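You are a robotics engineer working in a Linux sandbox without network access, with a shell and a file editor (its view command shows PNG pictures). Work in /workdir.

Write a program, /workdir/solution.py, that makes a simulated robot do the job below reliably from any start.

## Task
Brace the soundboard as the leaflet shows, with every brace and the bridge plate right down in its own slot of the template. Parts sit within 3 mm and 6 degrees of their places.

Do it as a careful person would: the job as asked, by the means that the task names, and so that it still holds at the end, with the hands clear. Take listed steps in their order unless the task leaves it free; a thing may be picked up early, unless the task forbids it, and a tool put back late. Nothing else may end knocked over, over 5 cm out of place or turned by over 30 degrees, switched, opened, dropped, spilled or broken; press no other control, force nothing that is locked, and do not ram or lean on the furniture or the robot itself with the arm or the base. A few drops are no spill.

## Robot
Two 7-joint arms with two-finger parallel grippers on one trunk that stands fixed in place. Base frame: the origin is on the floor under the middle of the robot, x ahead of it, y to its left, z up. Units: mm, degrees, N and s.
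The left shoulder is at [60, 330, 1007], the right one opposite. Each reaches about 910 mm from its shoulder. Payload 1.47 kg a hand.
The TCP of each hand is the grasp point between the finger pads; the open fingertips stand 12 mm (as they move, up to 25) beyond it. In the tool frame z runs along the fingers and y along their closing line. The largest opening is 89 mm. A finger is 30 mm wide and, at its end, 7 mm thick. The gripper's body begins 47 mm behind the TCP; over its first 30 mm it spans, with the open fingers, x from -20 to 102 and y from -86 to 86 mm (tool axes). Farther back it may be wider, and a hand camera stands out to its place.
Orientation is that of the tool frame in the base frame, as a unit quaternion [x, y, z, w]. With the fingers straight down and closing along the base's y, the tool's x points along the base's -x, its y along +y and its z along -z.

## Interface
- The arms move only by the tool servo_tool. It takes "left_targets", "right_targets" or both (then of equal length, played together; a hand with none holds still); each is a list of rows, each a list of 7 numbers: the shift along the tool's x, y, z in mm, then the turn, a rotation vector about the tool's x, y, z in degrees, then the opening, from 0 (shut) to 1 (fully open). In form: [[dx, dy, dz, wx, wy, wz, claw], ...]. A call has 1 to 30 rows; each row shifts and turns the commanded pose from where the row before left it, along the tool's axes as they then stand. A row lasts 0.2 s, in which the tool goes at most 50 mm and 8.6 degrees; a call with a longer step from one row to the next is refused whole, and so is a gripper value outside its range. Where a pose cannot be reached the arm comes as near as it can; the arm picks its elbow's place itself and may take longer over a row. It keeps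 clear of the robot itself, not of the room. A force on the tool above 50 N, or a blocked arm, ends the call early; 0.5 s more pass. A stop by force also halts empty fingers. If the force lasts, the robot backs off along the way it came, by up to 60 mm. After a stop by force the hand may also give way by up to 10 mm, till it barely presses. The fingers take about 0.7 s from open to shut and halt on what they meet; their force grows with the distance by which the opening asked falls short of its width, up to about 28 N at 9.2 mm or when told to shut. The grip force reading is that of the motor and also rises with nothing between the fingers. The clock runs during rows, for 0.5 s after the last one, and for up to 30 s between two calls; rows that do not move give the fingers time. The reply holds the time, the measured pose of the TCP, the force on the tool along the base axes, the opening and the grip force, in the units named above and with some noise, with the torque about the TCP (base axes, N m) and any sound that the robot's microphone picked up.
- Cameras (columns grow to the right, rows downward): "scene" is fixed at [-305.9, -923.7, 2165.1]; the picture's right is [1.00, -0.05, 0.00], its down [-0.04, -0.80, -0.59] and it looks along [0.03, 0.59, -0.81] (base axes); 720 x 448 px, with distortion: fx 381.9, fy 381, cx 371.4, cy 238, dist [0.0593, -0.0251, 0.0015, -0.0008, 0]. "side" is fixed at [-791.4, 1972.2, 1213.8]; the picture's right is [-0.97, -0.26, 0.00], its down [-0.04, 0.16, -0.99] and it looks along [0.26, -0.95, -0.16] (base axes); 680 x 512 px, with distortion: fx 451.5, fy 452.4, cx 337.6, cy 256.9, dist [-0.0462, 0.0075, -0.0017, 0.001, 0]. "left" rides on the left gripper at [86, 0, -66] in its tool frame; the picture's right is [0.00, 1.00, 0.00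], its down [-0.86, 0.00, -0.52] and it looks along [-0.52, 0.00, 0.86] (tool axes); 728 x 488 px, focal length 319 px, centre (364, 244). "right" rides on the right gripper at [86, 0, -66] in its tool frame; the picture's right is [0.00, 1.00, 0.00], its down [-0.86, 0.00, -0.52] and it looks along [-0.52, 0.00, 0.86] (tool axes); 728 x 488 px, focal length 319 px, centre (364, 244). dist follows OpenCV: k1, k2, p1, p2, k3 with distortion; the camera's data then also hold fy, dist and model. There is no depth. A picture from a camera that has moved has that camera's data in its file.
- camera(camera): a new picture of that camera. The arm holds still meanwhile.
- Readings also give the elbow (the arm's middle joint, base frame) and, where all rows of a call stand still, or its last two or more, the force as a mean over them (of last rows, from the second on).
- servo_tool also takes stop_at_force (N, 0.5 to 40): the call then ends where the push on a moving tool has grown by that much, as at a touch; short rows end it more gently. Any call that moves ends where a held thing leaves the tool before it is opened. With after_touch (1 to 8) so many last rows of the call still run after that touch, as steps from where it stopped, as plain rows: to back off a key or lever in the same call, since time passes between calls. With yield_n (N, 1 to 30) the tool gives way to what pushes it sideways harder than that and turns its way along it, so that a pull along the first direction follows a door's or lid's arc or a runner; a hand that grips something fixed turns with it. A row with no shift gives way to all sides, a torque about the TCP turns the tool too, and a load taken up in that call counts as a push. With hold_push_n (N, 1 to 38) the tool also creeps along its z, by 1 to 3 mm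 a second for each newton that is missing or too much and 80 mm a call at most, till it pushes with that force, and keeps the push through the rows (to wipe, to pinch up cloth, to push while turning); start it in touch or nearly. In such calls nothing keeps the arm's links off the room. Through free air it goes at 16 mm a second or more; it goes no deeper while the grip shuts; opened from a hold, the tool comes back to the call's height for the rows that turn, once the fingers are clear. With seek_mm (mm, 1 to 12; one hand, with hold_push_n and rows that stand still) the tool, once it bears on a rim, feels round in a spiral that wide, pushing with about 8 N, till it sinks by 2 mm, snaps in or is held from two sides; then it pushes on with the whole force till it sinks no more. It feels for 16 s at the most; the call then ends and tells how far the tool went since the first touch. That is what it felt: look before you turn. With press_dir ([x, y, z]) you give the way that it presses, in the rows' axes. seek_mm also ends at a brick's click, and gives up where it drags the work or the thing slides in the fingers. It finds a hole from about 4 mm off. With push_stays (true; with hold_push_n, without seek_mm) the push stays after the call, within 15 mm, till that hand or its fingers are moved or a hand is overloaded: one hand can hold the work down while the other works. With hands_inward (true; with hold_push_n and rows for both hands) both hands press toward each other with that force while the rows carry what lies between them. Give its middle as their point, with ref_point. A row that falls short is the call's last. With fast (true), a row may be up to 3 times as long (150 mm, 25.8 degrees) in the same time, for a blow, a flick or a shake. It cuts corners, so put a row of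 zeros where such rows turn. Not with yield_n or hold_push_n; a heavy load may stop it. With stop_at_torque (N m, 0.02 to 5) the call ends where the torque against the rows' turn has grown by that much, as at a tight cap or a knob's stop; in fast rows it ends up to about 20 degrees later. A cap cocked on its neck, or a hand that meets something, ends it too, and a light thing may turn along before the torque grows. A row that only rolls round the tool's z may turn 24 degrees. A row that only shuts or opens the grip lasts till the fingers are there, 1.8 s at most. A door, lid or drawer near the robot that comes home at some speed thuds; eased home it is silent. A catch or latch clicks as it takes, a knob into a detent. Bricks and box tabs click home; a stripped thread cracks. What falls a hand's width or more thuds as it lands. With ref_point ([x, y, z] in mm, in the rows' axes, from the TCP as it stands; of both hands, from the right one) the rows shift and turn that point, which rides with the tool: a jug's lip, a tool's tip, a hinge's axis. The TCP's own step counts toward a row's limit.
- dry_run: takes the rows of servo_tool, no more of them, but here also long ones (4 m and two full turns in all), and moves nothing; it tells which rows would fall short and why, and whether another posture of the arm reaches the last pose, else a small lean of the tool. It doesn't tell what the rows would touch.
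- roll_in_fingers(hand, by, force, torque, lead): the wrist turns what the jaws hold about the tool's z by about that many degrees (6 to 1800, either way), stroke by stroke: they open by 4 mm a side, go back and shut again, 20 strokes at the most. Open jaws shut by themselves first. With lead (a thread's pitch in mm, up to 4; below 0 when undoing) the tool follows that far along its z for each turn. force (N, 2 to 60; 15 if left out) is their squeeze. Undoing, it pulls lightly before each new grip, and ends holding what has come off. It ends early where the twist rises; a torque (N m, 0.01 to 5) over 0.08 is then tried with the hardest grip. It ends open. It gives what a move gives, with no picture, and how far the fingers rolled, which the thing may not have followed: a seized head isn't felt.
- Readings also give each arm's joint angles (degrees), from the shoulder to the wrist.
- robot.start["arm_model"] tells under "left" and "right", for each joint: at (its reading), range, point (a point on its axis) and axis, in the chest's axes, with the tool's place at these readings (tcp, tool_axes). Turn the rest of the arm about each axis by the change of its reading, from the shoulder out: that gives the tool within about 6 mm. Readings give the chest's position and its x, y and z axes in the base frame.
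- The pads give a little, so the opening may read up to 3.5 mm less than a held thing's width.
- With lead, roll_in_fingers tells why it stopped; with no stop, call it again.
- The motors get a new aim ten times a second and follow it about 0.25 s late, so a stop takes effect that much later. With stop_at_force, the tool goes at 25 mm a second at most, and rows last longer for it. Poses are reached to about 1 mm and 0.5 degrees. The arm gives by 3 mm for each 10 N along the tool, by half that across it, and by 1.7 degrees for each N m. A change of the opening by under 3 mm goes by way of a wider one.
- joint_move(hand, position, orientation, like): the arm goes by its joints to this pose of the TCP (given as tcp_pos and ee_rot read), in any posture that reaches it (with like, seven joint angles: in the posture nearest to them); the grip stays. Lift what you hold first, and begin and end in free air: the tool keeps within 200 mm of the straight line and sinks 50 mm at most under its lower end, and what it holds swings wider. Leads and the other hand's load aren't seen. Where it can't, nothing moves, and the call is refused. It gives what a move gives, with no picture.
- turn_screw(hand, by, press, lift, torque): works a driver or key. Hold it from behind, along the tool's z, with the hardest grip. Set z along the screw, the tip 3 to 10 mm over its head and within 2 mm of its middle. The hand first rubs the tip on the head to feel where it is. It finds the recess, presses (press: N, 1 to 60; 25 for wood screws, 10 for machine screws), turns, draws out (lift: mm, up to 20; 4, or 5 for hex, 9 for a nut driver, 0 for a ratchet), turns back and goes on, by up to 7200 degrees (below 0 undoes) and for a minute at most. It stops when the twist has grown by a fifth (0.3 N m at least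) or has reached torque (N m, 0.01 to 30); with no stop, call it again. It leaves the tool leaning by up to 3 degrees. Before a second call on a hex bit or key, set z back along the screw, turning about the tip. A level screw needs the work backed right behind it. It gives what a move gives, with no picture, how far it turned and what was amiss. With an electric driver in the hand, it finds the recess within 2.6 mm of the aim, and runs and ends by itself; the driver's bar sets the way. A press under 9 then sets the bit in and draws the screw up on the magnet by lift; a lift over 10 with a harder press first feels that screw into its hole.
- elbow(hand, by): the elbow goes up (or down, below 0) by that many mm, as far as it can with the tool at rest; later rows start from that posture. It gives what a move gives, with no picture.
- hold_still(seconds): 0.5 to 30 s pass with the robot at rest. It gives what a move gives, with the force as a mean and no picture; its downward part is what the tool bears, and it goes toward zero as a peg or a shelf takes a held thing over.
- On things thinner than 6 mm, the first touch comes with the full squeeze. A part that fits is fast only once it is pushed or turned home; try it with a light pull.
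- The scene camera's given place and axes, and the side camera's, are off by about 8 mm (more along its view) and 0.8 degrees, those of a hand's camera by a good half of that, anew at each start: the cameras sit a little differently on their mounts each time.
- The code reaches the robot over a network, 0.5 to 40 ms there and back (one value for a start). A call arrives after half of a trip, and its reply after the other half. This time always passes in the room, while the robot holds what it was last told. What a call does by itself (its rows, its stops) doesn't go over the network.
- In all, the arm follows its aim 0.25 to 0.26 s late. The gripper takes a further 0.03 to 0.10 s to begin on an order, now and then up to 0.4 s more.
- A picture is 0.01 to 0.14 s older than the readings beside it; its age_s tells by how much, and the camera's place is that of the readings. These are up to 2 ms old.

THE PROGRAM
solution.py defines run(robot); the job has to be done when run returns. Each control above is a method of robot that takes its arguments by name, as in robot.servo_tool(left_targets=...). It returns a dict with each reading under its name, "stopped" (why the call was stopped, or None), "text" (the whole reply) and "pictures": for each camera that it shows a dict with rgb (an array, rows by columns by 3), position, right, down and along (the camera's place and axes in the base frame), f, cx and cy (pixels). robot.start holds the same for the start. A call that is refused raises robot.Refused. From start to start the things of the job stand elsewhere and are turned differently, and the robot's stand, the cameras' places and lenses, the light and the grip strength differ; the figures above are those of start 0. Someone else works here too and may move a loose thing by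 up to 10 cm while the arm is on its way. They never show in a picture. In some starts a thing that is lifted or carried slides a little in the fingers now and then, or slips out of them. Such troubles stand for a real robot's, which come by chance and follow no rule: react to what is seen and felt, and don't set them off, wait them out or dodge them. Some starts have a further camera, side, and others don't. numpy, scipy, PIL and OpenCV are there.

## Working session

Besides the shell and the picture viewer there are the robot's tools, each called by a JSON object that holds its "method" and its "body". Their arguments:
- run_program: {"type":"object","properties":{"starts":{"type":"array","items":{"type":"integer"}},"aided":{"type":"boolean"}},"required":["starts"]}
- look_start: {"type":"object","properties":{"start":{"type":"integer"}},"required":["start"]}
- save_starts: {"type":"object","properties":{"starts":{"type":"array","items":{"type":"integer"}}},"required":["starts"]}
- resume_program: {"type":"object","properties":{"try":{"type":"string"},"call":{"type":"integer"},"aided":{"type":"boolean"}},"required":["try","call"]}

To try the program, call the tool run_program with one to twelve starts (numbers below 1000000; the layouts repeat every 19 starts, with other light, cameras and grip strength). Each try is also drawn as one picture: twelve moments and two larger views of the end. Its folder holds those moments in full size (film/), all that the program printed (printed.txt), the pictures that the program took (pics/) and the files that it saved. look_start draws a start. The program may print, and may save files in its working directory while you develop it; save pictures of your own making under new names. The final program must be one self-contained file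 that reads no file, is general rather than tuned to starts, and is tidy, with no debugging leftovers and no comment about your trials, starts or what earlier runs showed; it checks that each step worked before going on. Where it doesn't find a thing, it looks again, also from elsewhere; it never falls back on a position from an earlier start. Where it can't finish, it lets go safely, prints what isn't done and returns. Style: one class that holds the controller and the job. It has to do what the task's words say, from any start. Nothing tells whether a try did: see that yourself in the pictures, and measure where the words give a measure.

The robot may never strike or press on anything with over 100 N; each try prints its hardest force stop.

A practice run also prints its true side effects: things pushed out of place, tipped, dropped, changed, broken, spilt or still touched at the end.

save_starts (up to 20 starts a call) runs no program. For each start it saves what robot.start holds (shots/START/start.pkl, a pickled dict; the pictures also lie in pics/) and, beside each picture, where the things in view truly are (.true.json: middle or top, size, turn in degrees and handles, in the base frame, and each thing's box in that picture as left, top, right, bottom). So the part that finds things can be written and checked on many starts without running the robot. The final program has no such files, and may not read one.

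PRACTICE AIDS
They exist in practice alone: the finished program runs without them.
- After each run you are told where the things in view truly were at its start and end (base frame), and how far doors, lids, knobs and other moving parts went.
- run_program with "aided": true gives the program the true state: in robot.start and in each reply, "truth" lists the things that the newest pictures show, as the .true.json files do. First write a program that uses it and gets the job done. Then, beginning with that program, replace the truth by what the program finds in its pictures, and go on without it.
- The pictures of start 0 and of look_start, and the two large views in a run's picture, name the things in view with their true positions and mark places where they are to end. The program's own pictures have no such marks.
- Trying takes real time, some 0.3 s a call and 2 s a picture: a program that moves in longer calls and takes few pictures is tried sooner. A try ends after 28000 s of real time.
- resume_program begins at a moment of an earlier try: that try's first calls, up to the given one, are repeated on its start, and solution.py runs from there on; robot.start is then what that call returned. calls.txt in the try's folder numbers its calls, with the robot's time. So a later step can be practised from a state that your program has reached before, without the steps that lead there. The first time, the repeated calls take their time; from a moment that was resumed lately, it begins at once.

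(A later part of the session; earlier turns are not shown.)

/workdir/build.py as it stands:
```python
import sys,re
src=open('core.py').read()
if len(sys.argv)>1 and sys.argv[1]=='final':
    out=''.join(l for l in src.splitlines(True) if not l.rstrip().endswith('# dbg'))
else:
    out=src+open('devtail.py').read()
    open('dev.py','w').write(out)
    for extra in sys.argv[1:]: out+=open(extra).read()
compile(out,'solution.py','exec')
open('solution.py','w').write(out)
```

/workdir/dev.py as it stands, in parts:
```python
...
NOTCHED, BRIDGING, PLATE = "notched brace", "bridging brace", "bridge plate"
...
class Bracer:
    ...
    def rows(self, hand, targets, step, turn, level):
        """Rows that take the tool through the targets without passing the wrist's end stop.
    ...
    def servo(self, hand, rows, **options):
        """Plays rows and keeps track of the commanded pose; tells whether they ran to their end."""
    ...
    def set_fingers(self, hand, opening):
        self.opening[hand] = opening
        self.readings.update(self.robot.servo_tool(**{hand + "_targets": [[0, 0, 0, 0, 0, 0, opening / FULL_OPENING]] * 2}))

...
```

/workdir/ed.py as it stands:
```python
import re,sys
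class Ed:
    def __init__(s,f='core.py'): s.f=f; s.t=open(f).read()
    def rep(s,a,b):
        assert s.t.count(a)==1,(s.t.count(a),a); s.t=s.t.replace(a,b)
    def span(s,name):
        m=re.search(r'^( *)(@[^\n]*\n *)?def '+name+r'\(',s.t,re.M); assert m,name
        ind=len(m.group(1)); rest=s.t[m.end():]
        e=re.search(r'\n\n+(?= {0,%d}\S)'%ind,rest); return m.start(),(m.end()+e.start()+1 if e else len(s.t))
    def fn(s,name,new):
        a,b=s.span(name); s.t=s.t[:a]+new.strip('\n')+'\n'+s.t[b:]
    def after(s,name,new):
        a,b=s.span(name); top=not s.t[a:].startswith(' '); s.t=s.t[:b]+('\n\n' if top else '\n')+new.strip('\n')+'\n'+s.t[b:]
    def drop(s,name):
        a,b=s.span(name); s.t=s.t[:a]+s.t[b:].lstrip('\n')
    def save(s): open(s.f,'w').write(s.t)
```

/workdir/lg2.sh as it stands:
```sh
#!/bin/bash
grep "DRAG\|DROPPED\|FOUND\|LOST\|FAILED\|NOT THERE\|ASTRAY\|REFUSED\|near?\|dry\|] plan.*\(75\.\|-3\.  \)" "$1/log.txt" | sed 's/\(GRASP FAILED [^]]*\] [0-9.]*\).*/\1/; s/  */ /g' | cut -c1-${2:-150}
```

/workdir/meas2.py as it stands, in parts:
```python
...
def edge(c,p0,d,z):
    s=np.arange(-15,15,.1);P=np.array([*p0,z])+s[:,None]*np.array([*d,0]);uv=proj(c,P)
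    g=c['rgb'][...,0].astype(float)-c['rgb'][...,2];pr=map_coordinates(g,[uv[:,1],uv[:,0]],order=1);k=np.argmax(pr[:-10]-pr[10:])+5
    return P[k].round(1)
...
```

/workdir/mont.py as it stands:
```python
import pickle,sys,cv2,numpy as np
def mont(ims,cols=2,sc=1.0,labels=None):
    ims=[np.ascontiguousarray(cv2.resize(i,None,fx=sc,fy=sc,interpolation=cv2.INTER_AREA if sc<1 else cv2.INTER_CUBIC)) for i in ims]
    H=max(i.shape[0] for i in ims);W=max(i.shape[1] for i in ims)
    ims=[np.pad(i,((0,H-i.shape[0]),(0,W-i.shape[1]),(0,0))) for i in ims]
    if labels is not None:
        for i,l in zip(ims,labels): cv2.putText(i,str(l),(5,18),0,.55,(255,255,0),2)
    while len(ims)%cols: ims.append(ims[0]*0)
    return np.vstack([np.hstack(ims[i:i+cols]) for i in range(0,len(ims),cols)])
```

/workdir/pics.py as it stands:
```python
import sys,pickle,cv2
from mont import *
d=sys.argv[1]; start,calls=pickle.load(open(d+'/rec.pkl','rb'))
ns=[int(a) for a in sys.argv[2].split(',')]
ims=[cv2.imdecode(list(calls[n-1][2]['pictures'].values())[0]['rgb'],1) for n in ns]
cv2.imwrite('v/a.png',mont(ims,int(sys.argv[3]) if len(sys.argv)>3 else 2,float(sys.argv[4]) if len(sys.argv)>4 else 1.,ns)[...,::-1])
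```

View /workdir/v/a.png

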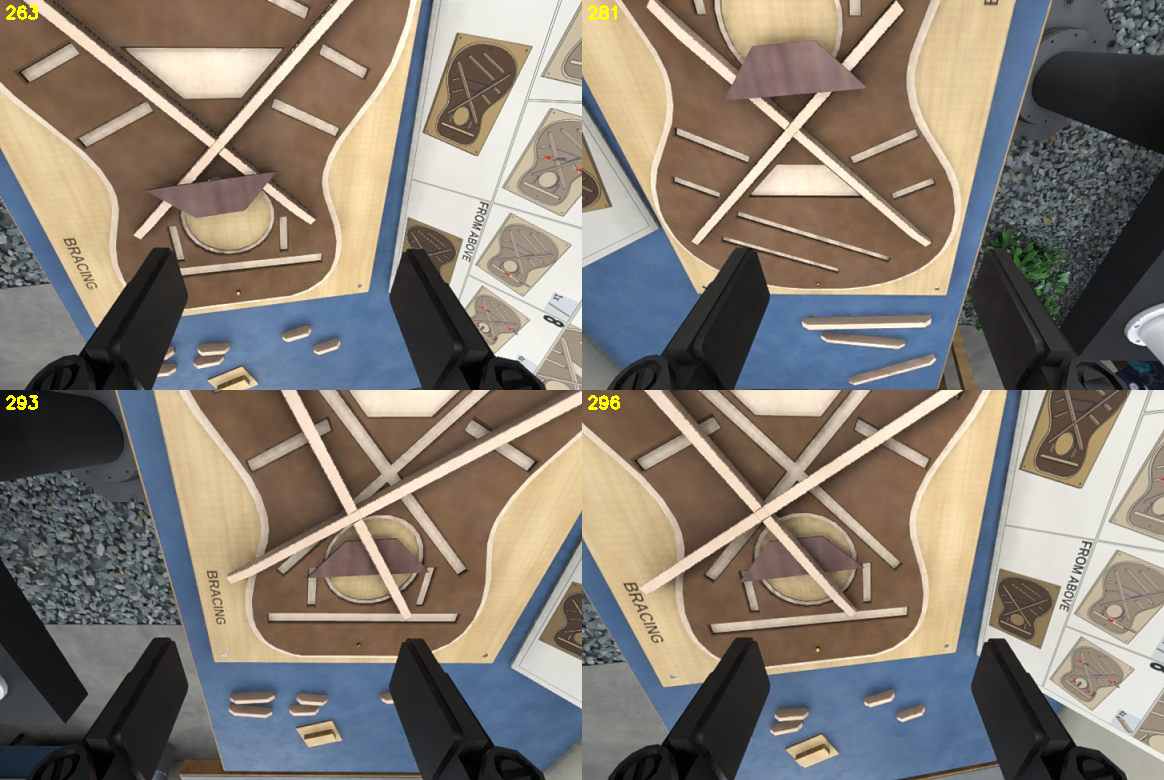

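```bash
cd /workdir && python3 - <<'E'
from ed import Ed
e=Ed()
e.rep('''        if opening is not None:
            self.opening[hand] = opening
        self.parked.discard(hand)
        through = self.servo(hand, self.rows(hand, targets, step, turn, self.opening[hand] == 0), **options)
''','''        level = self.loaded(hand)
        if opening is not None:
            self.opening[hand] = opening
        self.parked.discard(hand)
        through = self.servo(hand, self.rows(hand, targets, step, turn, level), **options)
''')
e.after('tool','''
    def loaded(self, hand):
        return self.readings[hand + "_gripper_width"] > self.opening[hand] + 3
''')
e.rep('''        if self.opening[hand] == 0 and self.readings[hand + "_gripper_width"] > 3:''','''        if self.loaded(hand):''')
e.rep('''        if down:
            self.set_fingers(hand, 0)
''','''        if down:
            self.set_fingers(hand, job.width - FULL_SQUEEZE if job.part.kind == PLATE else 0)
''')
e.rep('''FULL_OPENING = 89.0
''','''FULL_OPENING, FULL_SQUEEZE = 89.0, 10.0
''')
e.rep('''        """Brings the open fingers over the part and shuts them; tells whether they hold it."""''','''        """Brings the open fingers over the part and shuts them; tells whether they hold it.

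        On the plate they shut no farther than their full force needs, so that they can't snap it on edge.
        """''')
e.save()
E
cat > d_brace.py <<'E'
class _D(dict):
    def get(s, index, default): return int(index != 2 and np.random.default_rng().random() < 0.7)
DROPS, LAST, SEED, SHARE = _D(), 11, 0, 0.25
E
python3 build.py drops.py d_brace.py
```

```text
(no output)
```

{"method": "run_program", "body": {"starts": [1020,1021,1022,1023,1024,1025,1026,1027,1028,1029], "aided": true}}

```text
start 1020: the program ran to its end; ended at 1379 s after 710 calls; force stops 0; side effects: none; picture: runs/023_start1020/film.png
truly, at the start (base frame, mm): notched brace middle [424.0, 217.0, 748.0], turned 1.0 degrees; bridging brace middle [467.0, -377.0, 748.0], turned 3.0 degrees; wide brace middle [445.0, 260.0, 748.0], turned -4.0 degrees; long tone bar middle [390.0, 471.0, 748.0], turned 17.0 degrees; short tone bar middle [494.0, 350.0, 748.0], turned 159.0 degrees; finger brace middle [286.0, -422.0, 748.0], turned 11.0 degrees; stub brace middle [367.0, -431.0, 748.0], turned 0.0 degrees; stub brace middle [545.0, -442.0, 748.0], turned 2.0 degrees; finger brace middle [296.0, -523.0, 748.0], turned 18.0 degrees; stub brace middle [440.0, -424.0, 748.0], turned -30.0 degrees; stub brace middle [450.0, -460.0, 748.0], turned 0.0 degrees; bridge plate middle [459.0, -537.0, 755.0], turned -52.0 degrees; leaflet middle [776.0, 24.0, 873.0], turned -89.0 degrees; plate rest middle [459.0, -537.0, 747.0], turned -52.0 degrees
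truly, at the end (base frame, mm): notched brace middle [394.0, -54.0, 769.0], turned -45.0 degrees; bridging brace middle [446.0, -54.0, 769.0], turned -135.0 degrees; wide brace middle [420.0, -243.0, 769.0], turned 0.0 degrees; long tone bar middle [413.0, 68.0, 769.0], turned -22.0 degrees; short tone bar middle [464.0, 99.0, 769.0], turned 158.0 degrees; finger brace middle [330.0, -58.0, 769.0], turned 25.0 degrees; stub brace middle [356.0, -199.0, 769.0], turned -90.0 degrees; stub brace middle [294.0, -8.0, 769.0], turned 25.0 degrees; finger brace middle [511.0, -59.0, 769.0], turned -25.0 degrees; stub brace middle [546.0, -8.0, 769.0], turned -25.0 degrees; stub brace middle [484.0, -199.0, 769.0], turned -90.0 degrees; bridge plate middle [420.0, -17.0, 762.0], turned -90.0 degrees; plate rest middle [459.0, -537.0, 747.0], turned -52.0 degrees; clamp bar middle [570.0, -890.0, 748.0], turned -90.0 degrees; clamp bar middle [570.0, -945.0, 748.0], turned -90.0 degrees
All the parts are down in their slots.
cpu 356.510621515 calls 710

start 1021: the program ran to its end; ended at 1696 s after 876 calls; force stops 0; side effects: none; picture: runs/023_start1021/film.png
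truly, at the start (base frame, mm): notched brace middle [683.0, 233.0, 748.0], turned 0.0 degrees; bridging brace middle [670.0, -377.0, 748.0], turned 2.0 degrees; wide brace middle [624.0, 319.0, 748.0], turned 8.0 degrees; long tone bar middle [548.0, 468.0, 748.0], turned -35.0 degrees; short tone bar middle [539.0, 371.0, 748.0], turned -179.0 degrees; finger brace middle [534.0, -407.0, 748.0], turned -1.0 degrees; stub brace middle [634.0, -431.0, 748.0], turned 5.0 degrees; stub brace middle [732.0, -425.0, 748.0], turned -17.0 degrees; finger brace middle [475.0, -488.0, 748.0], turned -86.0 degrees; stub brace middle [557.0, -464.0, 748.0], turned 6.0 degrees; stub brace middle [709.0, -472.0, 748.0], turned -25.0 degrees; bridge plate middle [609.0, -533.0, 755.0], turned -81.0 degrees
truly, at the end (base frame, mm): notched brace middle [644.0, -54.0, 769.0], turned -45.0 degrees; bridging brace middle [697.0, -54.0, 769.0], turned -135.0 degrees; wide brace middle [670.0, -243.0, 769.0], turned -180.0 degrees; long tone bar middle [663.0, 68.0, 769.0], turned -21.0 degrees; short tone bar middle [713.0, 99.0, 769.0], turned 158.0 degrees; finger brace middle [761.0, -58.0, 769.0], turned -25.0 degrees; stub brace middle [606.0, -199.0, 769.0], turned 90.0 degrees; stub brace middle [796.0, -7.0, 769.0], turned -25.0 degrees; finger brace middle [579.0, -59.0, 769.0], turned 25.0 degrees; stub brace middle [545.0, -7.0, 769.0], turned 25.0 degrees; stub brace middle [734.0, -199.0, 769.0], turned 90.0 degrees; bridge plate middle [669.0, -17.0, 762.0], turned -90.0 degrees; plate rest middle [609.0, -533.0, 747.0], turned -81.0 degrees
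All the parts are down in their slots.
cpu 409.99504 calls 875

start 1022: the program ran to its end; ended at 1260 s after 686 calls; force stops 0; side effects: none; picture: runs/023_start1022/film.png
truly, at the start (base frame, mm): notched brace middle [696.0, 215.0, 748.0], turned 177.0 degrees; bridging brace middle [643.0, -366.0, 748.0], turned -5.0 degrees; wide brace middle [573.0, 265.0, 748.0], turned -1.0 degrees; long tone bar middle [710.0, 365.0, 748.0], turned 158.0 degrees; short tone bar middle [574.0, 394.0, 748.0], turned 89.0 degrees; finger brace middle [515.0, -415.0, 748.0], turned 0.0 degrees; stub brace middle [617.0, -415.0, 748.0], turned 2.0 degrees; stub brace middle [772.0, -437.0, 748.0], turned 6.0 degrees; finger brace middle [520.0, -508.0, 748.0], turned 52.0 degrees; stub brace middle [634.0, -456.0, 748.0], turned 25.0 degrees; stub brace middle [765.0, -489.0, 748.0], turned -14.0 degrees; bridge plate middle [659.0, -572.0, 755.0], turned -63.0 degrees; plate rest middle [659.0, -572.0, 747.0], turned -63.0 degrees
truly, at the end (base frame, mm): notched brace middle [644.0, -54.0, 769.0], turned -45.0 degrees; bridging brace middle [696.0, -55.0, 769.0], turned -135.0 degrees; wide brace middle [671.0, -242.0, 769.0], turned 180.0 degrees; long tone bar middle [663.0, 67.0, 769.0], turned 158.0 degrees; short tone bar middle [713.0, 100.0, 769.0], turned -22.0 degrees; finger brace middle [580.0, -59.0, 769.0], turned 25.0 degrees; stub brace middle [796.0, -7.0, 769.0], turned 155.0 degrees; stub brace middle [734.0, -199.0, 769.0], turned 90.0 degrees; finger brace middle [761.0, -59.0, 769.0], turned -25.0 degrees; stub brace middle [544.0, -7.0, 769.0], turned 25.0 degrees; stub brace middle [606.0, -199.0, 769.0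], turned 90.0 degrees; bridge plate middle [670.0, -17.0, 762.0], turned -90.0 degrees; plate rest middle [659.0, -572.0, 747.0], turned -63.0 degrees
All the parts are down in their slots.
cpu 248.523303804 calls 685

start 1023: the program ran to its end; ended at 1000 s after 582 calls; force stops 0; side effects: none; picture: runs/023_start1023/film.png
truly, at the start (base frame, mm): notched brace middle [612.0, 332.0, 748.0], turned 3.0 degrees; bridging brace middle [611.0, -268.0, 748.0], turned -5.0 degrees; wide brace middle [535.0, 387.0, 748.0], turned 1.0 degrees; long tone bar middle [530.0, 420.0, 748.0], turned 0.0 degrees; short tone bar middle [623.0, 511.0, 748.0], turned 57.0 degrees; finger brace middle [461.0, -334.0, 748.0], turned 4.0 degrees; stub brace middle [566.0, -327.0, 748.0], turned -1.0 degrees; stub brace middle [670.0, -322.0, 748.0], turned -4.0 degrees; finger brace middle [465.0, -377.0, 748.0], turned 1.0 degrees; stub brace middle [570.0, -363.0, 748.0], turned 7.0 degrees; stub brace middle [664.0, -401.0, 748.0], turned 27.0 degrees; bridge plate middle [553.0, -423.0, 755.0], turned -91.0 degrees; plate rest middle [553.0, -423.0, 747.0], turned -91.0 degrees
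truly, at the end (base frame, mm): notched brace middle [594.0, 46.0, 769.0], turned -45.0 degrees; bridging brace middle [646.0, 45.0, 769.0], turned -135.0 degrees; wide brace middle [620.0, -143.0, 769.0], turned 0.0 degrees; long tone bar middle [612.0, 168.0, 769.0], turned -21.0 degrees; short tone bar middle [664.0, 199.0, 769.0], turned -21.0 degrees; finger brace middle [711.0, 41.0, 769.0], turned 155.0 degrees; stub brace middle [556.0, -99.0, 769.0], turned 90.0 degrees; stub brace middle [746.0, 93.0, 769.0], turned -25.0 degrees; finger brace middle [530.0, 41.0, 769.0], turned 25.0 degrees; stub brace middle [684.0, -99.0, 769.0], turned 90.0 degrees; stub brace middle [495.0, 93.0, 769.0], turned 24.0 degrees; bridge plate middle [620.0, 83.0, 762.0], turned -90.0 degrees; plate rest middle [553.0, -423.0, 747.0], turned -91.0 degrees; clamp bar middle [770.0, -790.0, 748.0], turned -90.0 degrees
All the parts are down in their slots.
cpu 140.50665852 calls 582

start 1024: the program ran to its end; ended at 1924 s after 889 calls; force stops 0; side effects: none; picture: runs/023_start1024/film.png
truly, at the start (base frame, mm): notched brace middle [621.0, 176.0, 748.0], turned 5.0 degrees; bridging brace middle [645.0, -406.0, 748.0], turned 0.0 degrees; wide brace middle [656.0, 245.0, 748.0], turned -7.0 degrees; long tone bar middle [619.0, 405.0, 748.0], turned 15.0 degrees; short tone bar middle [534.0, 320.0, 748.0], turned 4.0 degrees; finger brace middle [529.0, -434.0, 748.0], turned 3.0 degrees; stub brace middle [552.0, -484.0, 748.0], turned 6.0 degrees; stub brace middle [682.0, -467.0, 748.0], turned 25.0 degrees; finger brace middle [467.0, -536.0, 748.0], turned -117.0 degrees; stub brace middle [480.0, -473.0, 748.0], turned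 -4.0 degrees; stub brace middle [672.0, -514.0, 748.0], turned -21.0 degrees; bridge plate middle [624.0, -594.0, 755.0], turned -96.0 degrees
truly, at the end (base frame, mm): notched brace middle [594.0, -104.0, 769.0], turned -45.0 degrees; bridging brace middle [647.0, -104.0, 769.0], turned -135.0 degrees; wide brace middle [620.0, -293.0, 769.0], turned 0.0 degrees; long tone bar middle [613.0, 18.0, 769.0], turned -21.0 degrees; short tone bar middle [663.0, 50.0, 769.0], turned 159.0 degrees; finger brace middle [711.0, -109.0, 769.0], turned -25.0 degrees; stub brace middle [552.0, -484.0, 748.0], turned 6.0 degrees; stub brace middle [618.0, -255.0, 763.0], turned -5.0 degrees; finger brace middle [530.0, -109.0, 769.0], turned -155.0 degrees; stub brace middle [480.0, -473.0, 748.0], turned -4.0 degrees; stub brace middle [746.0, -57.0, 769.0], turned -24.0 degrees; bridge plate middle [620.0, -67.0, 762.0], turned -90.0 degrees; plate rest middle [624.0, -594.0, 747.0], turned -96.0 degrees
Stopped: no recovery
Not set: stub brace, stub brace, stub brace
cpu 630.7119062 calls 889

start 1025: the program ran to its end; ended at 1117 s after 616 calls; force stops 0; side effects: none; picture: runs/023_start1025/film.png
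truly, at the start (base frame, mm): notched brace middle [666.0, 239.0, 748.0], turned -3.0 degrees; bridging brace middle [631.0, -379.0, 748.0], turned 3.0 degrees; wide brace middle [540.0, 275.0, 748.0], turned 0.0 degrees; long tone bar middle [723.0, 307.0, 748.0], turned -180.0 degrees; short tone bar middle [611.0, 414.0, 748.0], turned -175.0 degrees; finger brace middle [479.0, -441.0, 748.0], turned 15.0 degrees; stub brace middle [569.0, -419.0, 748.0], turned 7.0 degrees; stub brace middle [650.0, -415.0, 748.0], turned 0.0 degrees; finger brace middle [475.0, -486.0, 748.0], turned 178.0 degrees; stub brace middle [565.0, -455.0, 748.0], turned -9.0 degrees; stub brace middle [754.0, -417.0, 748.0], turned -176.0 degrees; bridge plate middle [505.0, -551.0, 755.0], turned -85.0 degrees
truly, at the end (base frame, mm): notched brace middle [594.0, -54.0, 769.0], turned -45.0 degrees; bridging brace middle [647.0, -54.0, 769.0], turned -135.0 degrees; wide brace middle [621.0, -243.0, 769.0], turned -180.0 degrees; long tone bar middle [613.0, 67.0, 769.0], turned 159.0 degrees; short tone bar middle [663.0, 99.0, 769.0], turned 159.0 degrees; finger brace middle [530.0, -59.0, 769.0], turned 25.0 degrees; stub brace middle [495.0, -8.0, 769.0], turned 25.0 degrees; stub brace middle [556.0, -199.0, 769.0], turned 90.0 degrees; finger brace middle [711.0, -58.0, 769.0], turned 155.0 degrees; stub brace middle [746.0, -8.0, 769.0], turned -25.0 degrees; stub brace middle [684.0, -199.0, 769.0], turned -90.0 degrees; bridge plate middle [620.0, -17.0, 762.0], turned -90.0 degrees; plate rest middle [505.0, -552.0, 747.0], turned -85.0 degrees
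All the parts are down in their slots.
cpu 184.972074646 calls 616

start 1026: the program ran to its end; ended at 3110 s after 1371 calls; force stops 0; side effects: none; picture: runs/023_start1026/film.png
truly, at the start (base frame, mm): notched brace middle [626.0, 371.0, 748.0], turned -2.0 degrees; bridging brace middle [628.0, -217.0, 748.0], turned -1.0 degrees; wide brace middle [578.0, 431.0, 748.0], turned -1.0 degrees; long tone bar middle [590.0, 474.0, 748.0], turned 0.0 degrees; short tone bar middle [503.0, 595.0, 748.0], turned -82.0 degrees; finger brace middle [550.0, -277.0, 748.0], turned -64.0 degrees; stub brace middle [614.0, -262.0, 748.0], turned -6.0 degrees; stub brace middle [700.0, -265.0, 748.0], turned 10.0 degrees; finger brace middle [499.0, -376.0, 748.0], turned -3.0 degrees; stub brace middle [643.0, -349.0, 748.0], turned -16.0 degrees; stub brace middle [772.0, -291.0, 748.0], turned 10.0 degrees; bridge plate middle [661.0, -415.0, 755.0], turned -98.0 degrees
truly, at the end (base frame, mm): notched brace middle [644.0, 97.0, 769.0], turned -45.0 degrees; bridging brace middle [696.0, 96.0, 769.0], turned -135.0 degrees; wide brace middle [670.0, -93.0, 769.0], turned 0.0 degrees; long tone bar middle [662.0, 218.0, 769.0], turned -21.0 degrees; short tone bar middle [714.0, 249.0, 769.0], turned -21.0 degrees; finger brace middle [761.0, 91.0, 769.0], turned 155.0 degrees; stub brace middle [796.0, 143.0, 769.0], turned -24.0 degrees; stub brace middle [544.0, 143.0, 769.0], turned 25.0 degrees; finger brace middle [579.0, 92.0, 769.0], turned 25.0 degrees; stub brace middle [606.0, -49.0, 769.0], turned 90.0 degrees; stub brace middle [734.0, -49.0, 769.0], turned -90.0 degrees; bridge plate middle [670.0, 133.0, 762.0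], turned -90.0 degrees; plate rest middle [661.0, -415.0, 747.0], turned -98.0 degrees; clamp bar middle [820.0, -740.0, 748.0], turned -90.0 degrees
All the parts are down in their slots.
cpu 1187.890578371 calls 1371

start 1027: the program ran to its end; ended at 1019 s after 564 calls; force stops 0; side effects: none; picture: runs/023_start1027/film.png
truly, at the start (base frame, mm): notched brace middle [589.0, 314.0, 748.0], turned -1.0 degrees; bridging brace middle [619.0, -262.0, 748.0], turned -1.0 degrees; wide brace middle [541.0, 371.0, 748.0], turned 2.0 degrees; long tone bar middle [637.0, 446.0, 748.0], turned -3.0 degrees; short tone bar middle [643.0, 555.0, 748.0], turned -145.0 degrees; finger brace middle [442.0, -327.0, 748.0], turned -10.0 degrees; stub brace middle [576.0, -301.0, 748.0], turned 5.0 degrees; stub brace middle [723.0, -296.0, 748.0], turned -6.0 degrees; finger brace middle [452.0, -360.0, 748.0], turned -4.0 degrees; stub brace middle [559.0, -353.0, 748.0], turned -12.0 degrees; stub brace middle [683.0, -394.0, 748.0], turned 5.0 degrees; bridge plate middle [525.0, -427.0, 755.0], turned -69.0 degrees; plate rest middle [525.0, -427.0, 747.0], turned -69.0 degrees
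truly, at the end (base frame, mm): notched brace middle [594.0, 46.0, 769.0], turned -45.0 degrees; bridging brace middle [646.0, 46.0, 769.0], turned -135.0 degrees; wide brace middle [620.0, -143.0, 769.0], turned 0.0 degrees; long tone bar middle [613.0, 168.0, 769.0], turned -22.0 degrees; short tone bar middle [664.0, 199.0, 769.0], turned 159.0 degrees; finger brace middle [711.0, 42.0, 769.0], turned -25.0 degrees; stub brace middle [494.0, 93.0, 769.0], turned 25.0 degrees; stub brace middle [684.0, -99.0, 769.0], turned -90.0 degrees; finger brace middle [530.0, 42.0, 769.0], turned 25.0 degrees; stub brace middle [746.0, 93.0, 769.0], turned -25.0 degrees; stub brace middle [556.0, -99.0, 769.0], turned 90.0 degrees; bridge plate middle [619.0, 83.0, 762.0], turned -90.0 degrees; plate rest middle [525.0, -427.0, 747.0], turned -69.0 degrees; clamp bar middle [770.0, -790.0, 748.0], turned -90.0 degrees
All the parts are down in their slots.
cpu 231.584100266 calls 564

start 1028: the program ran to its end; ended at 1485 s after 752 calls; force stops 0; side effects: none; picture: runs/023_start1028/film.png
truly, at the start (base frame, mm): notched brace middle [639.0, 282.0, 748.0], turned -2.0 degrees; bridging brace middle [638.0, -308.0, 748.0], turned 3.0 degrees; wide brace middle [626.0, 320.0, 748.0], turned 2.0 degrees; long tone bar middle [590.0, 361.0, 748.0], turned -4.0 degrees; short tone bar middle [546.0, 473.0, 748.0], turned -179.0 degrees; finger brace middle [491.0, -375.0, 748.0], turned 3.0 degrees; stub brace middle [595.0, -375.0, 748.0], turned 6.0 degrees; stub brace middle [696.0, -366.0, 748.0], turned 20.0 degrees; finger brace middle [476.0, -455.0, 748.0], turned 101.0 degrees; stub brace middle [583.0, -446.0, 748.0],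 turned -19.0 degrees; stub brace middle [790.0, -433.0, 748.0], turned -14.0 degrees; bridge plate middle [699.0, -490.0, 755.0], turned -98.0 degrees; plate rest middle [699.0, -490.0, 747.0], turned -98.0 degrees
truly, at the end (base frame, mm): notched brace middle [644.0, -3.0, 769.0], turned -45.0 degrees; bridging brace middle [696.0, -3.0, 769.0], turned -135.0 degrees; wide brace middle [670.0, -193.0, 769.0], turned 0.0 degrees; long tone bar middle [663.0, 118.0, 769.0], turned 158.0 degrees; short tone bar middle [713.0, 149.0, 769.0], turned -21.0 degrees; finger brace middle [580.0, -9.0, 769.0], turned 25.0 degrees; stub brace middle [734.0, -149.0, 769.0], turned 90.0 degrees; stub brace middle [544.0, 43.0, 769.0], turned 25.0 degrees; finger brace middle [761.0, -8.0, 769.0], turned 155.0 degrees; stub brace middle [796.0, 43.0, 769.0], turned -25.0 degrees; stub brace middle [606.0, -149.0, 769.0], turned -90.0 degrees; bridge plate middle [669.0, 33.0, 762.0], turned -90.0 degrees; plate rest middle [698.0, -490.0, 747.0], turned -98.0 degrees
All the parts are down in their slots.
cpu 597.449865996 calls 752

start 1029: the program ran to its end; ended at 1288 s after 670 calls; force stops 0; side effects: none; picture: runs/023_start1029/film.png
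truly, at the start (base frame, mm): notched brace middle [613.0, 335.0, 748.0], turned 4.0 degrees; bridging brace middle [701.0, -271.0, 748.0], turned -1.0 degrees; wide brace middle [548.0, 376.0, 748.0], turned -1.0 degrees; long tone bar middle [764.0, 436.0, 748.0], turned 14.0 degrees; short tone bar middle [607.0, 558.0, 748.0], turned -92.0 degrees; finger brace middle [438.0, -292.0, 748.0], turned -25.0 degrees; stub brace middle [560.0, -309.0, 748.0], turned -9.0 degrees; stub brace middle [647.0, -315.0, 748.0], turned 22.0 degrees; finger brace middle [476.0, -356.0, 748.0], turned 159.0 degrees; stub brace middle [565.0, -360.0, 748.0], turned 10.0 degrees; stub brace middle [675.0, -357.0, 748.0], turned 12.0 degrees; bridge plate middle [625.0, -454.0, 755.0], turned -71.0 degrees
truly, at the end (base frame, mm): notched brace middle [594.0, 47.0, 769.0], turned -45.0 degrees; bridging brace middle [646.0, 47.0, 769.0], turned -135.0 degrees; wide brace middle [620.0, -143.0, 769.0], turned 0.0 degrees; long tone bar middle [613.0, 167.0, 769.0], turned -21.0 degrees; short tone bar middle [664.0, 199.0, 769.0], turned -21.0 degrees; finger brace middle [710.0, 42.0, 769.0], turned 155.0 degrees; stub brace middle [494.0, 92.0, 769.0], turned 25.0 degrees; finger brace middle [530.0, 42.0, 769.0], turned -155.0 degrees; stub brace middle [556.0, -99.0, 769.0], turned 90.0 degrees; stub brace middle [684.0, -99.0, 769.0], turned 90.0 degrees; bridge plate middle [620.0, 83.0, 762.0], turned -90.0 degrees; plate rest middle [625.0, -454.0, 747.0], turned -71.0 degrees; clamp bar middle [770.0, -790.0, 748.0], turned -90.0 degrees
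All the parts are down in their slots.
cpu 428.091050639 calls 670
```

```bash
cd /workdir; for d in runs/023_*; do echo -n "$d drops $(grep -c 'DROPPED [a-z]' $d/log.txt): "; grep "DROPPED-PLACED" $d/log.txt | awk '{printf "%s ",$4}'; echo; done; echo; ./lg2.sh runs/023_start1024 130 | grep -v "LOST\|after" | tail -42
```

```text
runs/023_start1020 drops 9: 1 1 1 1 1 1 1 1 1 2 2 2 
runs/023_start1021 drops 9: 1 1 1 3 1 1 2 2 1 1 3 2 
runs/023_start1022 drops 6: 1 2 1 2 1 1 1 2 3 1 1 1 
runs/023_start1023 drops 6: 1 2 1 1 1 1 1 1 2 1 1 1 
runs/023_start1024 drops 8: 1 1 1 1 1 1 1 3 1 
runs/023_start1025 drops 6: 1 1 1 1 1 1 1 1 1 1 1 2 
runs/023_start1026 drops 5: 1 1 1 1 1 1 1 1 2 1 11 11 
runs/023_start1027 drops 6: 1 1 2 1 1 1 1 1 2 1 1 1 
runs/023_start1028 drops 8: 2 1 1 2 4 1 1 3 2 1 1 1 
runs/023_start1029 drops 9: 2 1 1 1 1 1 2 1 1 1 2 1 

[592] FOUND stub brace [ 80.07 -205.1 4.88 158.06 -0.41 0.01] centre [ 80.12 -205.12 12.88] [583, 586, 589, 592]
[634] FOUND stub brace [ -22.64 -151.93 8.87 4.2 -0.44 -92.94] centre [ -23.22 -143.96 8.46] [625, 628, 631, 634]
[634] plan stub brace right cost 98.73 from [ -22.64 -151.94 8.46 4.2 -0.44 -90. ] to [-100.11 130.12 75. 25. 0. -45. ] grip [ 21.
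[634] plan stub brace left cost 2.52 from [-100.11 130.12 75. 25. 0. -45. ] to [-125.68 72.52 0. 24.83 0. 0. ] grip [-21. -0. 30.8
[634] DRAG stub brace right bearable 147.00 touch 5.00 slide 6.75 [ -22.64 -151.94 8.46 4.2 -0.44 -90. ] to [ 16.34 -129.44 8.46 4
[651] FOUND stub brace [ -3.45 -141.46 13.3 4.57 7.94 -135.08] centre [ -4.68 -135.89 7.69] [642, 645, 648, 651]
[651] plan stub brace right cost 21.09 from [ -3.58 -135.8 15.62 4.57 7.94 180. ] to [-100.11 130.12 75. 155. 0. 135. ] grip [-21.
[651] plan stub brace left cost 2.82 from [-100.11 130.12 75. 155. 0. 135. ] to [-168.55 -39.59 1. 125. 0. 90. ] grip [ 21. 21.99 
[651] DRAG stub brace right bearable 6.17 touch 0.00 slide 5.00 [ -3.58 -135.8 15.62 4.57 7.94 180. ] to [ 6.42 -118.48 15.62 4.57
[669] FOUND stub brace [ -3.58 -136.57 8.54 175.04 0.51 118.86] centre [ -2.94 -129.59 4.68] [660, 663, 666, 669]
[693] plan stub brace right cost 98.57 from [ -3.63 -137.56 4.68 175.04 0.51 90. ] to [-100.11 130.12 75. 180. 0. 45. ] grip [ -21
[693] plan stub brace left cost 2.77 from [-100.11 130.12 75. 180. 0. 45. ] to [-125.68 72.52 0. -155.17 0. 0. ] grip [ 21. -0. 30
[693] DRAG stub brace right bearable 147.00 touch 0.00 slide 3.00 [ -3.63 -137.56 4.68 175.04 0.51 90. ] to [ -3.63 -117.56 4.68 1
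[710] FOUND stub brace [ -3.47 -136.42 7.98 175.09 0.23 120.01] centre [ -2.87 -129.52 3.98] [701, 704, 707, 710]
[710] plan stub brace right cost 98.57 from [ -3.55 -137.49 3.98 175.09 0.23 90. ] to [-100.11 130.12 75. 180. 0. 45. ] grip [ -21
[710] plan stub brace left cost 2.77 from [-100.11 130.12 75. 180. 0. 45. ] to [-125.68 72.52 0. -155.17 0. 0. ] grip [ 21. -0. 30
[710] DRAG stub brace right bearable 147.00 touch 0.00 slide 3.00 [ -3.55 -137.49 3.98 175.09 0.23 90. ] to [ -3.55 -117.49 3.98 1
[728] FOUND stub brace [ -3.43 -135.18 3.83 175.57 -0.18 101.26] centre [ -2.83 -127.36 2.27] [719, 722, 725, 728]
[728] plan stub brace right cost 98.56 from [ -3.45 -135.34 2.27 175.57 -0.18 90. ] to [-100.11 130.12 75. 180. 0. 45. ] grip [ -2
[728] plan stub brace left cost 2.77 from [-100.11 130.12 75. 180. 0. 45. ] to [-125.68 72.52 0. -155.17 0. 0. ] grip [ 21. -0. 30
[728] DRAG stub brace right bearable 147.00 touch 0.00 slide 3.00 [ -3.45 -135.34 2.27 175.57 -0.18 90. ] to [ -3.45 -115.34 2.27 
[745] FOUND stub brace [ -3.69 -134.21 3.68 175.63 0.46 102.54] centre [ -3.08 -126.42 1.94] [736, 739, 742, 745]
[778] plan stub brace right cost 98.56 from [ -3.69 -134.4 1.94 175.63 0.46 90. ] to [-100.11 130.12 75. 180. 0. 45. ] grip [ -21.
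[778] plan stub brace left cost 2.77 from [-100.11 130.12 75. 180. 0. 45. ] to [-125.68 72.52 0. -155.17 0. 0. ] grip [ 21. -0. 30
[778] DRAG stub brace right bearable 147.00 touch 0.00 slide 3.00 [ -3.69 -134.4 1.94 175.63 0.46 90. ] to [ -3.69 -114.4 1.94 175
[795] FOUND stub brace [ -3.09 -134.13 4.31 -4.44 -0.84 -102.73] centre [ -2.46 -126.35 2.55] [786, 789, 792, 795]
[795] plan stub brace right cost 98.56 from [ -3.08 -134.33 2.55 -4.44 -0.84 -90. ] to [-100.11 130.12 75. 0. 0. -45. ] grip [ 21.
[795] plan stub brace left cost 2.77 from [-100.11 130.12 75. 0. 0. -45. ] to [-125.68 72.52 0. 24.83 0. 0. ] grip [-21. 0. 30.87 
[795] DRAG stub brace right bearable 147.00 touch 0.00 slide 3.00 [ -3.08 -134.33 2.55 -4.44 -0.84 -90. ] to [ -3.08 -114.33 2.55 
[812] FOUND stub brace [ -3.26 -134.18 3.84 175.66 1.02 102.41] centre [ -2.64 -126.4 2.12] [803, 806, 809, 812]
[812] plan stub brace right cost 98.56 from [ -3.24 -134.37 2.12 175.66 1.02 90. ] to [-100.11 130.12 75. 180. 0. 45. ] grip [ -21
[812] plan stub brace left cost 2.77 from [-100.11 130.12 75. 180. 0. 45. ] to [-125.68 72.52 0. -155.17 0. 0. ] grip [ 21. -0. 30
[812] DRAG stub brace right bearable 147.00 touch 0.00 slide 3.00 [ -3.24 -134.37 2.12 175.66 1.02 90. ] to [ -3.24 -114.37 2.12 1
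[829] FOUND stub brace [ -3.6 -133.86 3.76 175.51 0.51 102.45] centre [ -2.98 -126.08 2.03] [820, 823, 826, 829]
[854] plan stub brace right cost 98.56 from [ -3.6 -134.05 2.03 175.51 0.51 90. ] to [-100.11 130.12 75. 180. 0. 45. ] grip [ -21.
[854] plan stub brace left cost 2.77 from [-100.11 130.12 75. 180. 0. 45. ] to [-125.68 72.52 0. -155.17 0. 0. ] grip [ 21. -0. 30
[854] DRAG stub brace right bearable 147.00 touch 0.00 slide 3.00 [ -3.6 -134.05 2.03 175.51 0.51 90. ] to [ -3.6 -114.05 2.03 175
[871] FOUND stub brace [ -3.63 -133.3 4. 175.23 -0.14 102.25] centre [ -2.98 -125.51 2.31] [862, 865, 868, 871]
[871] plan stub brace right cost 98.57 from [ -3.65 -133.48 2.31 175.23 -0.14 90. ] to [-100.11 130.12 75. 180. 0. 45. ] grip [ -2
[871] plan stub brace left cost 2.77 from [-100.11 130.12 75. 180. 0. 45. ] to [-125.68 72.52 0. -155.17 0. 0. ] grip [ 21. -0. 30
[871] DRAG stub brace right bearable 147.00 touch 0.00 slide 3.00 [ -3.65 -133.48 2.31 175.23 -0.14 90. ] to [ 6.35 -116.16 2.31 1
[888] FOUND stub brace [ -3.06 -133. 3.63 175.16 0.03 101.59] centre [ -2.4 -125.19 2.02] [879, 882, 885, 888]
```

```bash
cd /workdir && ./lg2.sh runs/023_start1026 120 | grep -v "LOST\|plan " | tail -62; awk -F'[][]' '$2>=745 && $2<=785' runs/023_start1024/log.txt | grep -v "guess\|match\|seated" | sed 's/  */ /g' | cut -c1-200 | tail -8;  python3 pics.py runs/023_start1024 625,786,789,792 2 0.8
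```

```text
[332] DROPPED-PLACED after 1
[354] near? [-0.46 0.15 1.11 -0. 3.31 -0.14] 1.00 84
[376] DROPPED-PLACED after 2
[385] DROPPED-RECOVERED after 1
[389] DROPPED stub brace 0.36 [ -39.97 -160.6 50.4 -163.88 0.09 0.14]
[401] FOUND stub brace [ -16.87 -209.85 7.01 14.81 -6.67 0.62] centre [ -17.74 -210.17 14.96] [392, 395, 398, 401]
[422] DROPPED-PLACED after 1
[430] DROPPED-RECOVERED after 1
[434] DROPPED stub brace 0.84 [ 65.62 -127.37 51.98 -92.85 -0.15 0.17]
[446] FOUND stub brace [ 75.34 -187.18 28.15 74.16 -15.05 -178.15] centre [ 75.65 -185.11 20.42] [437, 440, 443, 446]
[502] near? [-6.32 -0.1 0.18 0. 4.49 -0.37] 0.83 70
[514] FOUND stub brace [ 64.09 -122.63 15.89 89.74 0.2 177.45] centre [ 64.44 -122.65 7.9 ] [505, 508, 511, 514]
[534] DRAG stub brace right bearable inf touch 0.00 slide 3.00 [ -28.27 -419.41 -21. -15.63 0. 0. ] to [ -8.27 -419.41 -
[552] FOUND stub brace [ -7.76 -419.67 -20.52 164.49 -0.21 0.36] centre [ -7.71 -419.63 -12.52] [543, 546, 549, 552]
[611] near? [-3.09 0.45 2.52 0. 5.08 -0.27] 0.51 43
[623] FOUND stub brace [ 66.05 -119.67 16.11 89.09 0.46 -1.11] centre [ 65.9 -119.61 24.11] [614, 617, 620, 623]
[677] near? [-2.24 0.36 0.61 0. 6.13 0.14] 0.71 60
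[689] FOUND stub brace [ 67.93 -118.21 11.1 90.34 1.72 101.39] centre [ 75.78 -118.21 9.52] [680, 683, 686, 689]
[698] GRASP FAILED [ 0.48 1.51 -2.68 0.23 -0.15 -0.22] 26.00
[711] NOT FOUND stub brace [ 67.89 -118.21 32.41]
[750] NOT FOUND stub brace (-80, 0)
[763] NOT FOUND stub brace (80, 0)
[776] NOT FOUND stub brace (-80, -330)
[789] NOT FOUND stub brace (80, -330)
[802] NOT FOUND stub brace (-80, 350)
[815] NOT FOUND stub brace (80, 350)
[828] FOUND stub brace [ 75.94 -117.89 8.81 93.77 -1.04 91.11] centre [ 83.92 -117.36 8.65] [819, 822, 825, 828]
[828] DRAG stub brace right bearable inf touch 20.02 slide 12.00 [ 75.93 -117.89 8.65 93.77 -1.04 90. ] to [ -4.07 -117.
[846] FOUND stub brace [ 75.86 -118. 8.86 92.41 -0.1 91.3 ] centre [ 83.85 -117.66 8.67] [837, 840, 843, 846]
[866] DRAG stub brace right bearable inf touch 19.51 slide 12.00 [ 75.86 -118. 8.67 92.41 -0.1 90. ] to [ -4.14 -118. 8.
[884] FOUND stub brace [ 76.6 -117.98 8.29 90.25 0.29 89.5 ] centre [ 84.6 -117.94 8.36] [875, 878, 881, 884]
[884] DRAG stub brace right bearable inf touch 16.57 slide 12.22 [ 76.6 -117.98 8.36 90.25 0.29 90. ] to [ -3.4 -117.98 
[901] FOUND stub brace [ 78.36 -117.39 9. 101.32 0.41 -91.21] centre [ 70.52 -118.96 8.83] [892, 895, 898, 901]
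[947] DROPPED-PLACED after 11
[986] NOT FOUND stub brace (-80, 0)
[999] NOT FOUND stub brace (80, 0)
[1012] NOT FOUND stub brace (-80, -330)
[1024] NOT FOUND stub brace (80, -330)
[1037] NOT FOUND stub brace (-80, 350)
[1050] NOT FOUND stub brace (80, 350)
[1064] NOT FOUND stub brace (-80, -170)
[1076] FOUND stub brace [ 95.2 -129.47 8.45 129.16 0.23 88.51] centre [ 101.4 -124.42 8.66] [1067, 1070, 1073, 1076]
[1084] GRASP FAILED [ 2.71 -0.11 -4.86 0.2 0.33 -0.02] 26.60
[1098] FOUND stub brace [ 95.17 -129.64 9.03 129.12 0.36 89.6 ] centre [ 101.37 -124.59 9.08] [1089, 1092, 1095, 1098]
[1098] NO DRAG 20.02 61.29
[1108] GRASP FAILED [ 1.55 -1.97 -4.76 0.63 0.26 0.13] 26.00
[1123] FOUND stub brace [ 97.92 -129.44 8.77 127.41 0.25 88.4 ] centre [ 104.27 -124.59 9. ] [1114, 1117, 1120, 1123]
[1143] NO DRAG 51.32 63.01
[1151] GRASP FAILED [-1.07 -8.43 -1.93 1.27 0.27 -0.27] 26.50
[1165] FOUND stub brace [ 105.03 -133.98 8.78 111.88 -0.32 89.25] centre [ 112.45 -131. 8.89] [1156, 1159, 1162, 1165]
[1165] DRAG stub brace right bearable inf touch 27.16 slide 75.01 [ 105.03 -133.98 8.89 111.88 -0.32 90. ] to [ 87.71 -1
[1182] FOUND stub brace [ 106.38 -129.11 8.57 115.48 0.44 89.18] centre [ 113.6 -125.66 8.68] [1173, 1176, 1179, 1182]
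[1182] DRAG stub brace right bearable inf touch 30.00 slide 52.32 [ 106.38 -129.11 8.68 115.48 0.44 90. ] to [ 123.7 -13
[1199] FOUND stub brace [ 117.25 -136.76 9.31 123.21 0.74 90.05] centre [ 123.95 -132.38 9.31] [1190, 1193, 1196, 1199]
[1218] DRAG stub brace right bearable inf touch 30.00 slide 42.16 [ 117.25 -136.76 9.31 123.21 0.74 90. ] to [ 99.93 -12
[1236] FOUND stub brace [ 107.28 -132.06 9.14 130.31 -0.38 90. ] centre [ 113.38 -126.89 9.14] [1227, 1230, 1233, 1236]
[1236] DRAG stub brace right bearable inf touch 30.00 slide 47.87 [ 107.28 -132.06 9.14 130.31 -0.38 90. ] to [ 124.6 -1
[1253] FOUND stub brace [ 117.56 -138.74 9.1 138.07 0.5 90.19] centre [ 122.91 -132.79 9.08] [1244, 1247, 1250, 1253]
[1253] DRAG stub brace right bearable inf touch 30.00 slide 37.30 [ 117.56 -138.74 9.08 138.07 0.5 90. ] to [ 97.56 -138
[1270] FOUND stub brace [ 100.96 -138.64 8.89 138.78 0.45 88.95] centre [ 106.23 -132.63 9.04] [1261, 1264, 1267, 1270]
[1319] FOUND stub brace [-169.87 -100.25 0.15 110.67 0.18 89.89] centre [-162.39 -97.43 0.16] [1310, 1313, 1316, 1319]
[1351] DROPPED-PLACED after 11
[778] plan stub brace left cost 2.77 from [-100.11 130.12 75. 180. 0. 45. ] to [-125.68 72.52 0. -155.17 0. 0. ] grip [ 21. -0. 30.87 180. 0. 180. ]
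[778] DRAG stub brace right bearable 147.00 touch 0.00 slide 3.00 [ -3.69 -134.4 1.94 175.63 0.46 90. ] to [ -3.69 -114.4 1.94 175.63 0.46 90. ]
[779] move right [ -3.57 -125.91 74.27 -4.34 0.09 -179.96] err [-0.5 -0.47 0.93 0.04 -0.09 -0.02] F [1.5, -0.1, 0.2] w 0.00 q7 13.30 t 1637.90 
[780] move right [ -2.65 -125.06 37.06 -4.34 -0.25 -179.83] err [ 0.35 -1.39 -0.87 0.17 0.25 -0.02] F [0.6, 0.3, 1.1] w 0.00 q7 13.60 t 1640.00 
[781] move right [ -2.35 -126.06 32.17 -4.34 -0.25 -179.83] err [ 0.73 -0.41 -11.97 0.17 0.25 -0.02] F [0.3, 0.8, 0.1] w 0.00 q7 13.50 t 1642.00 stopped in row 7 (right hand): the force on the tool ch
[782] move right [ -2.35 -105.67 28.64 -4.23 -0.37 -179.82] err [-0.04 -0.39 0.53 0. 0.11 -0.11] F [1.0, -0.4, -0.2] w 0.00 q7 15.70 t 1643.70 
[783] move right [ -2.37 -104.63 59.24 -4.34 -0.37 -179.82] err [-0.09 -1.03 -0.6 -0. 0. 0.11] F [0.2, 0.1, -0.1] w 0.00 q7 15.60 t 1645.10 
[784] move right [ -79.11 -117.62 164.22 90.01 -0.18 179.89] err [-0.23 -0.31 2.17 -0.11 0.18 -0.01] F [-1.0, -0.1, -1.1] w 88.40 q7 -79.10 t 1648.20 
```

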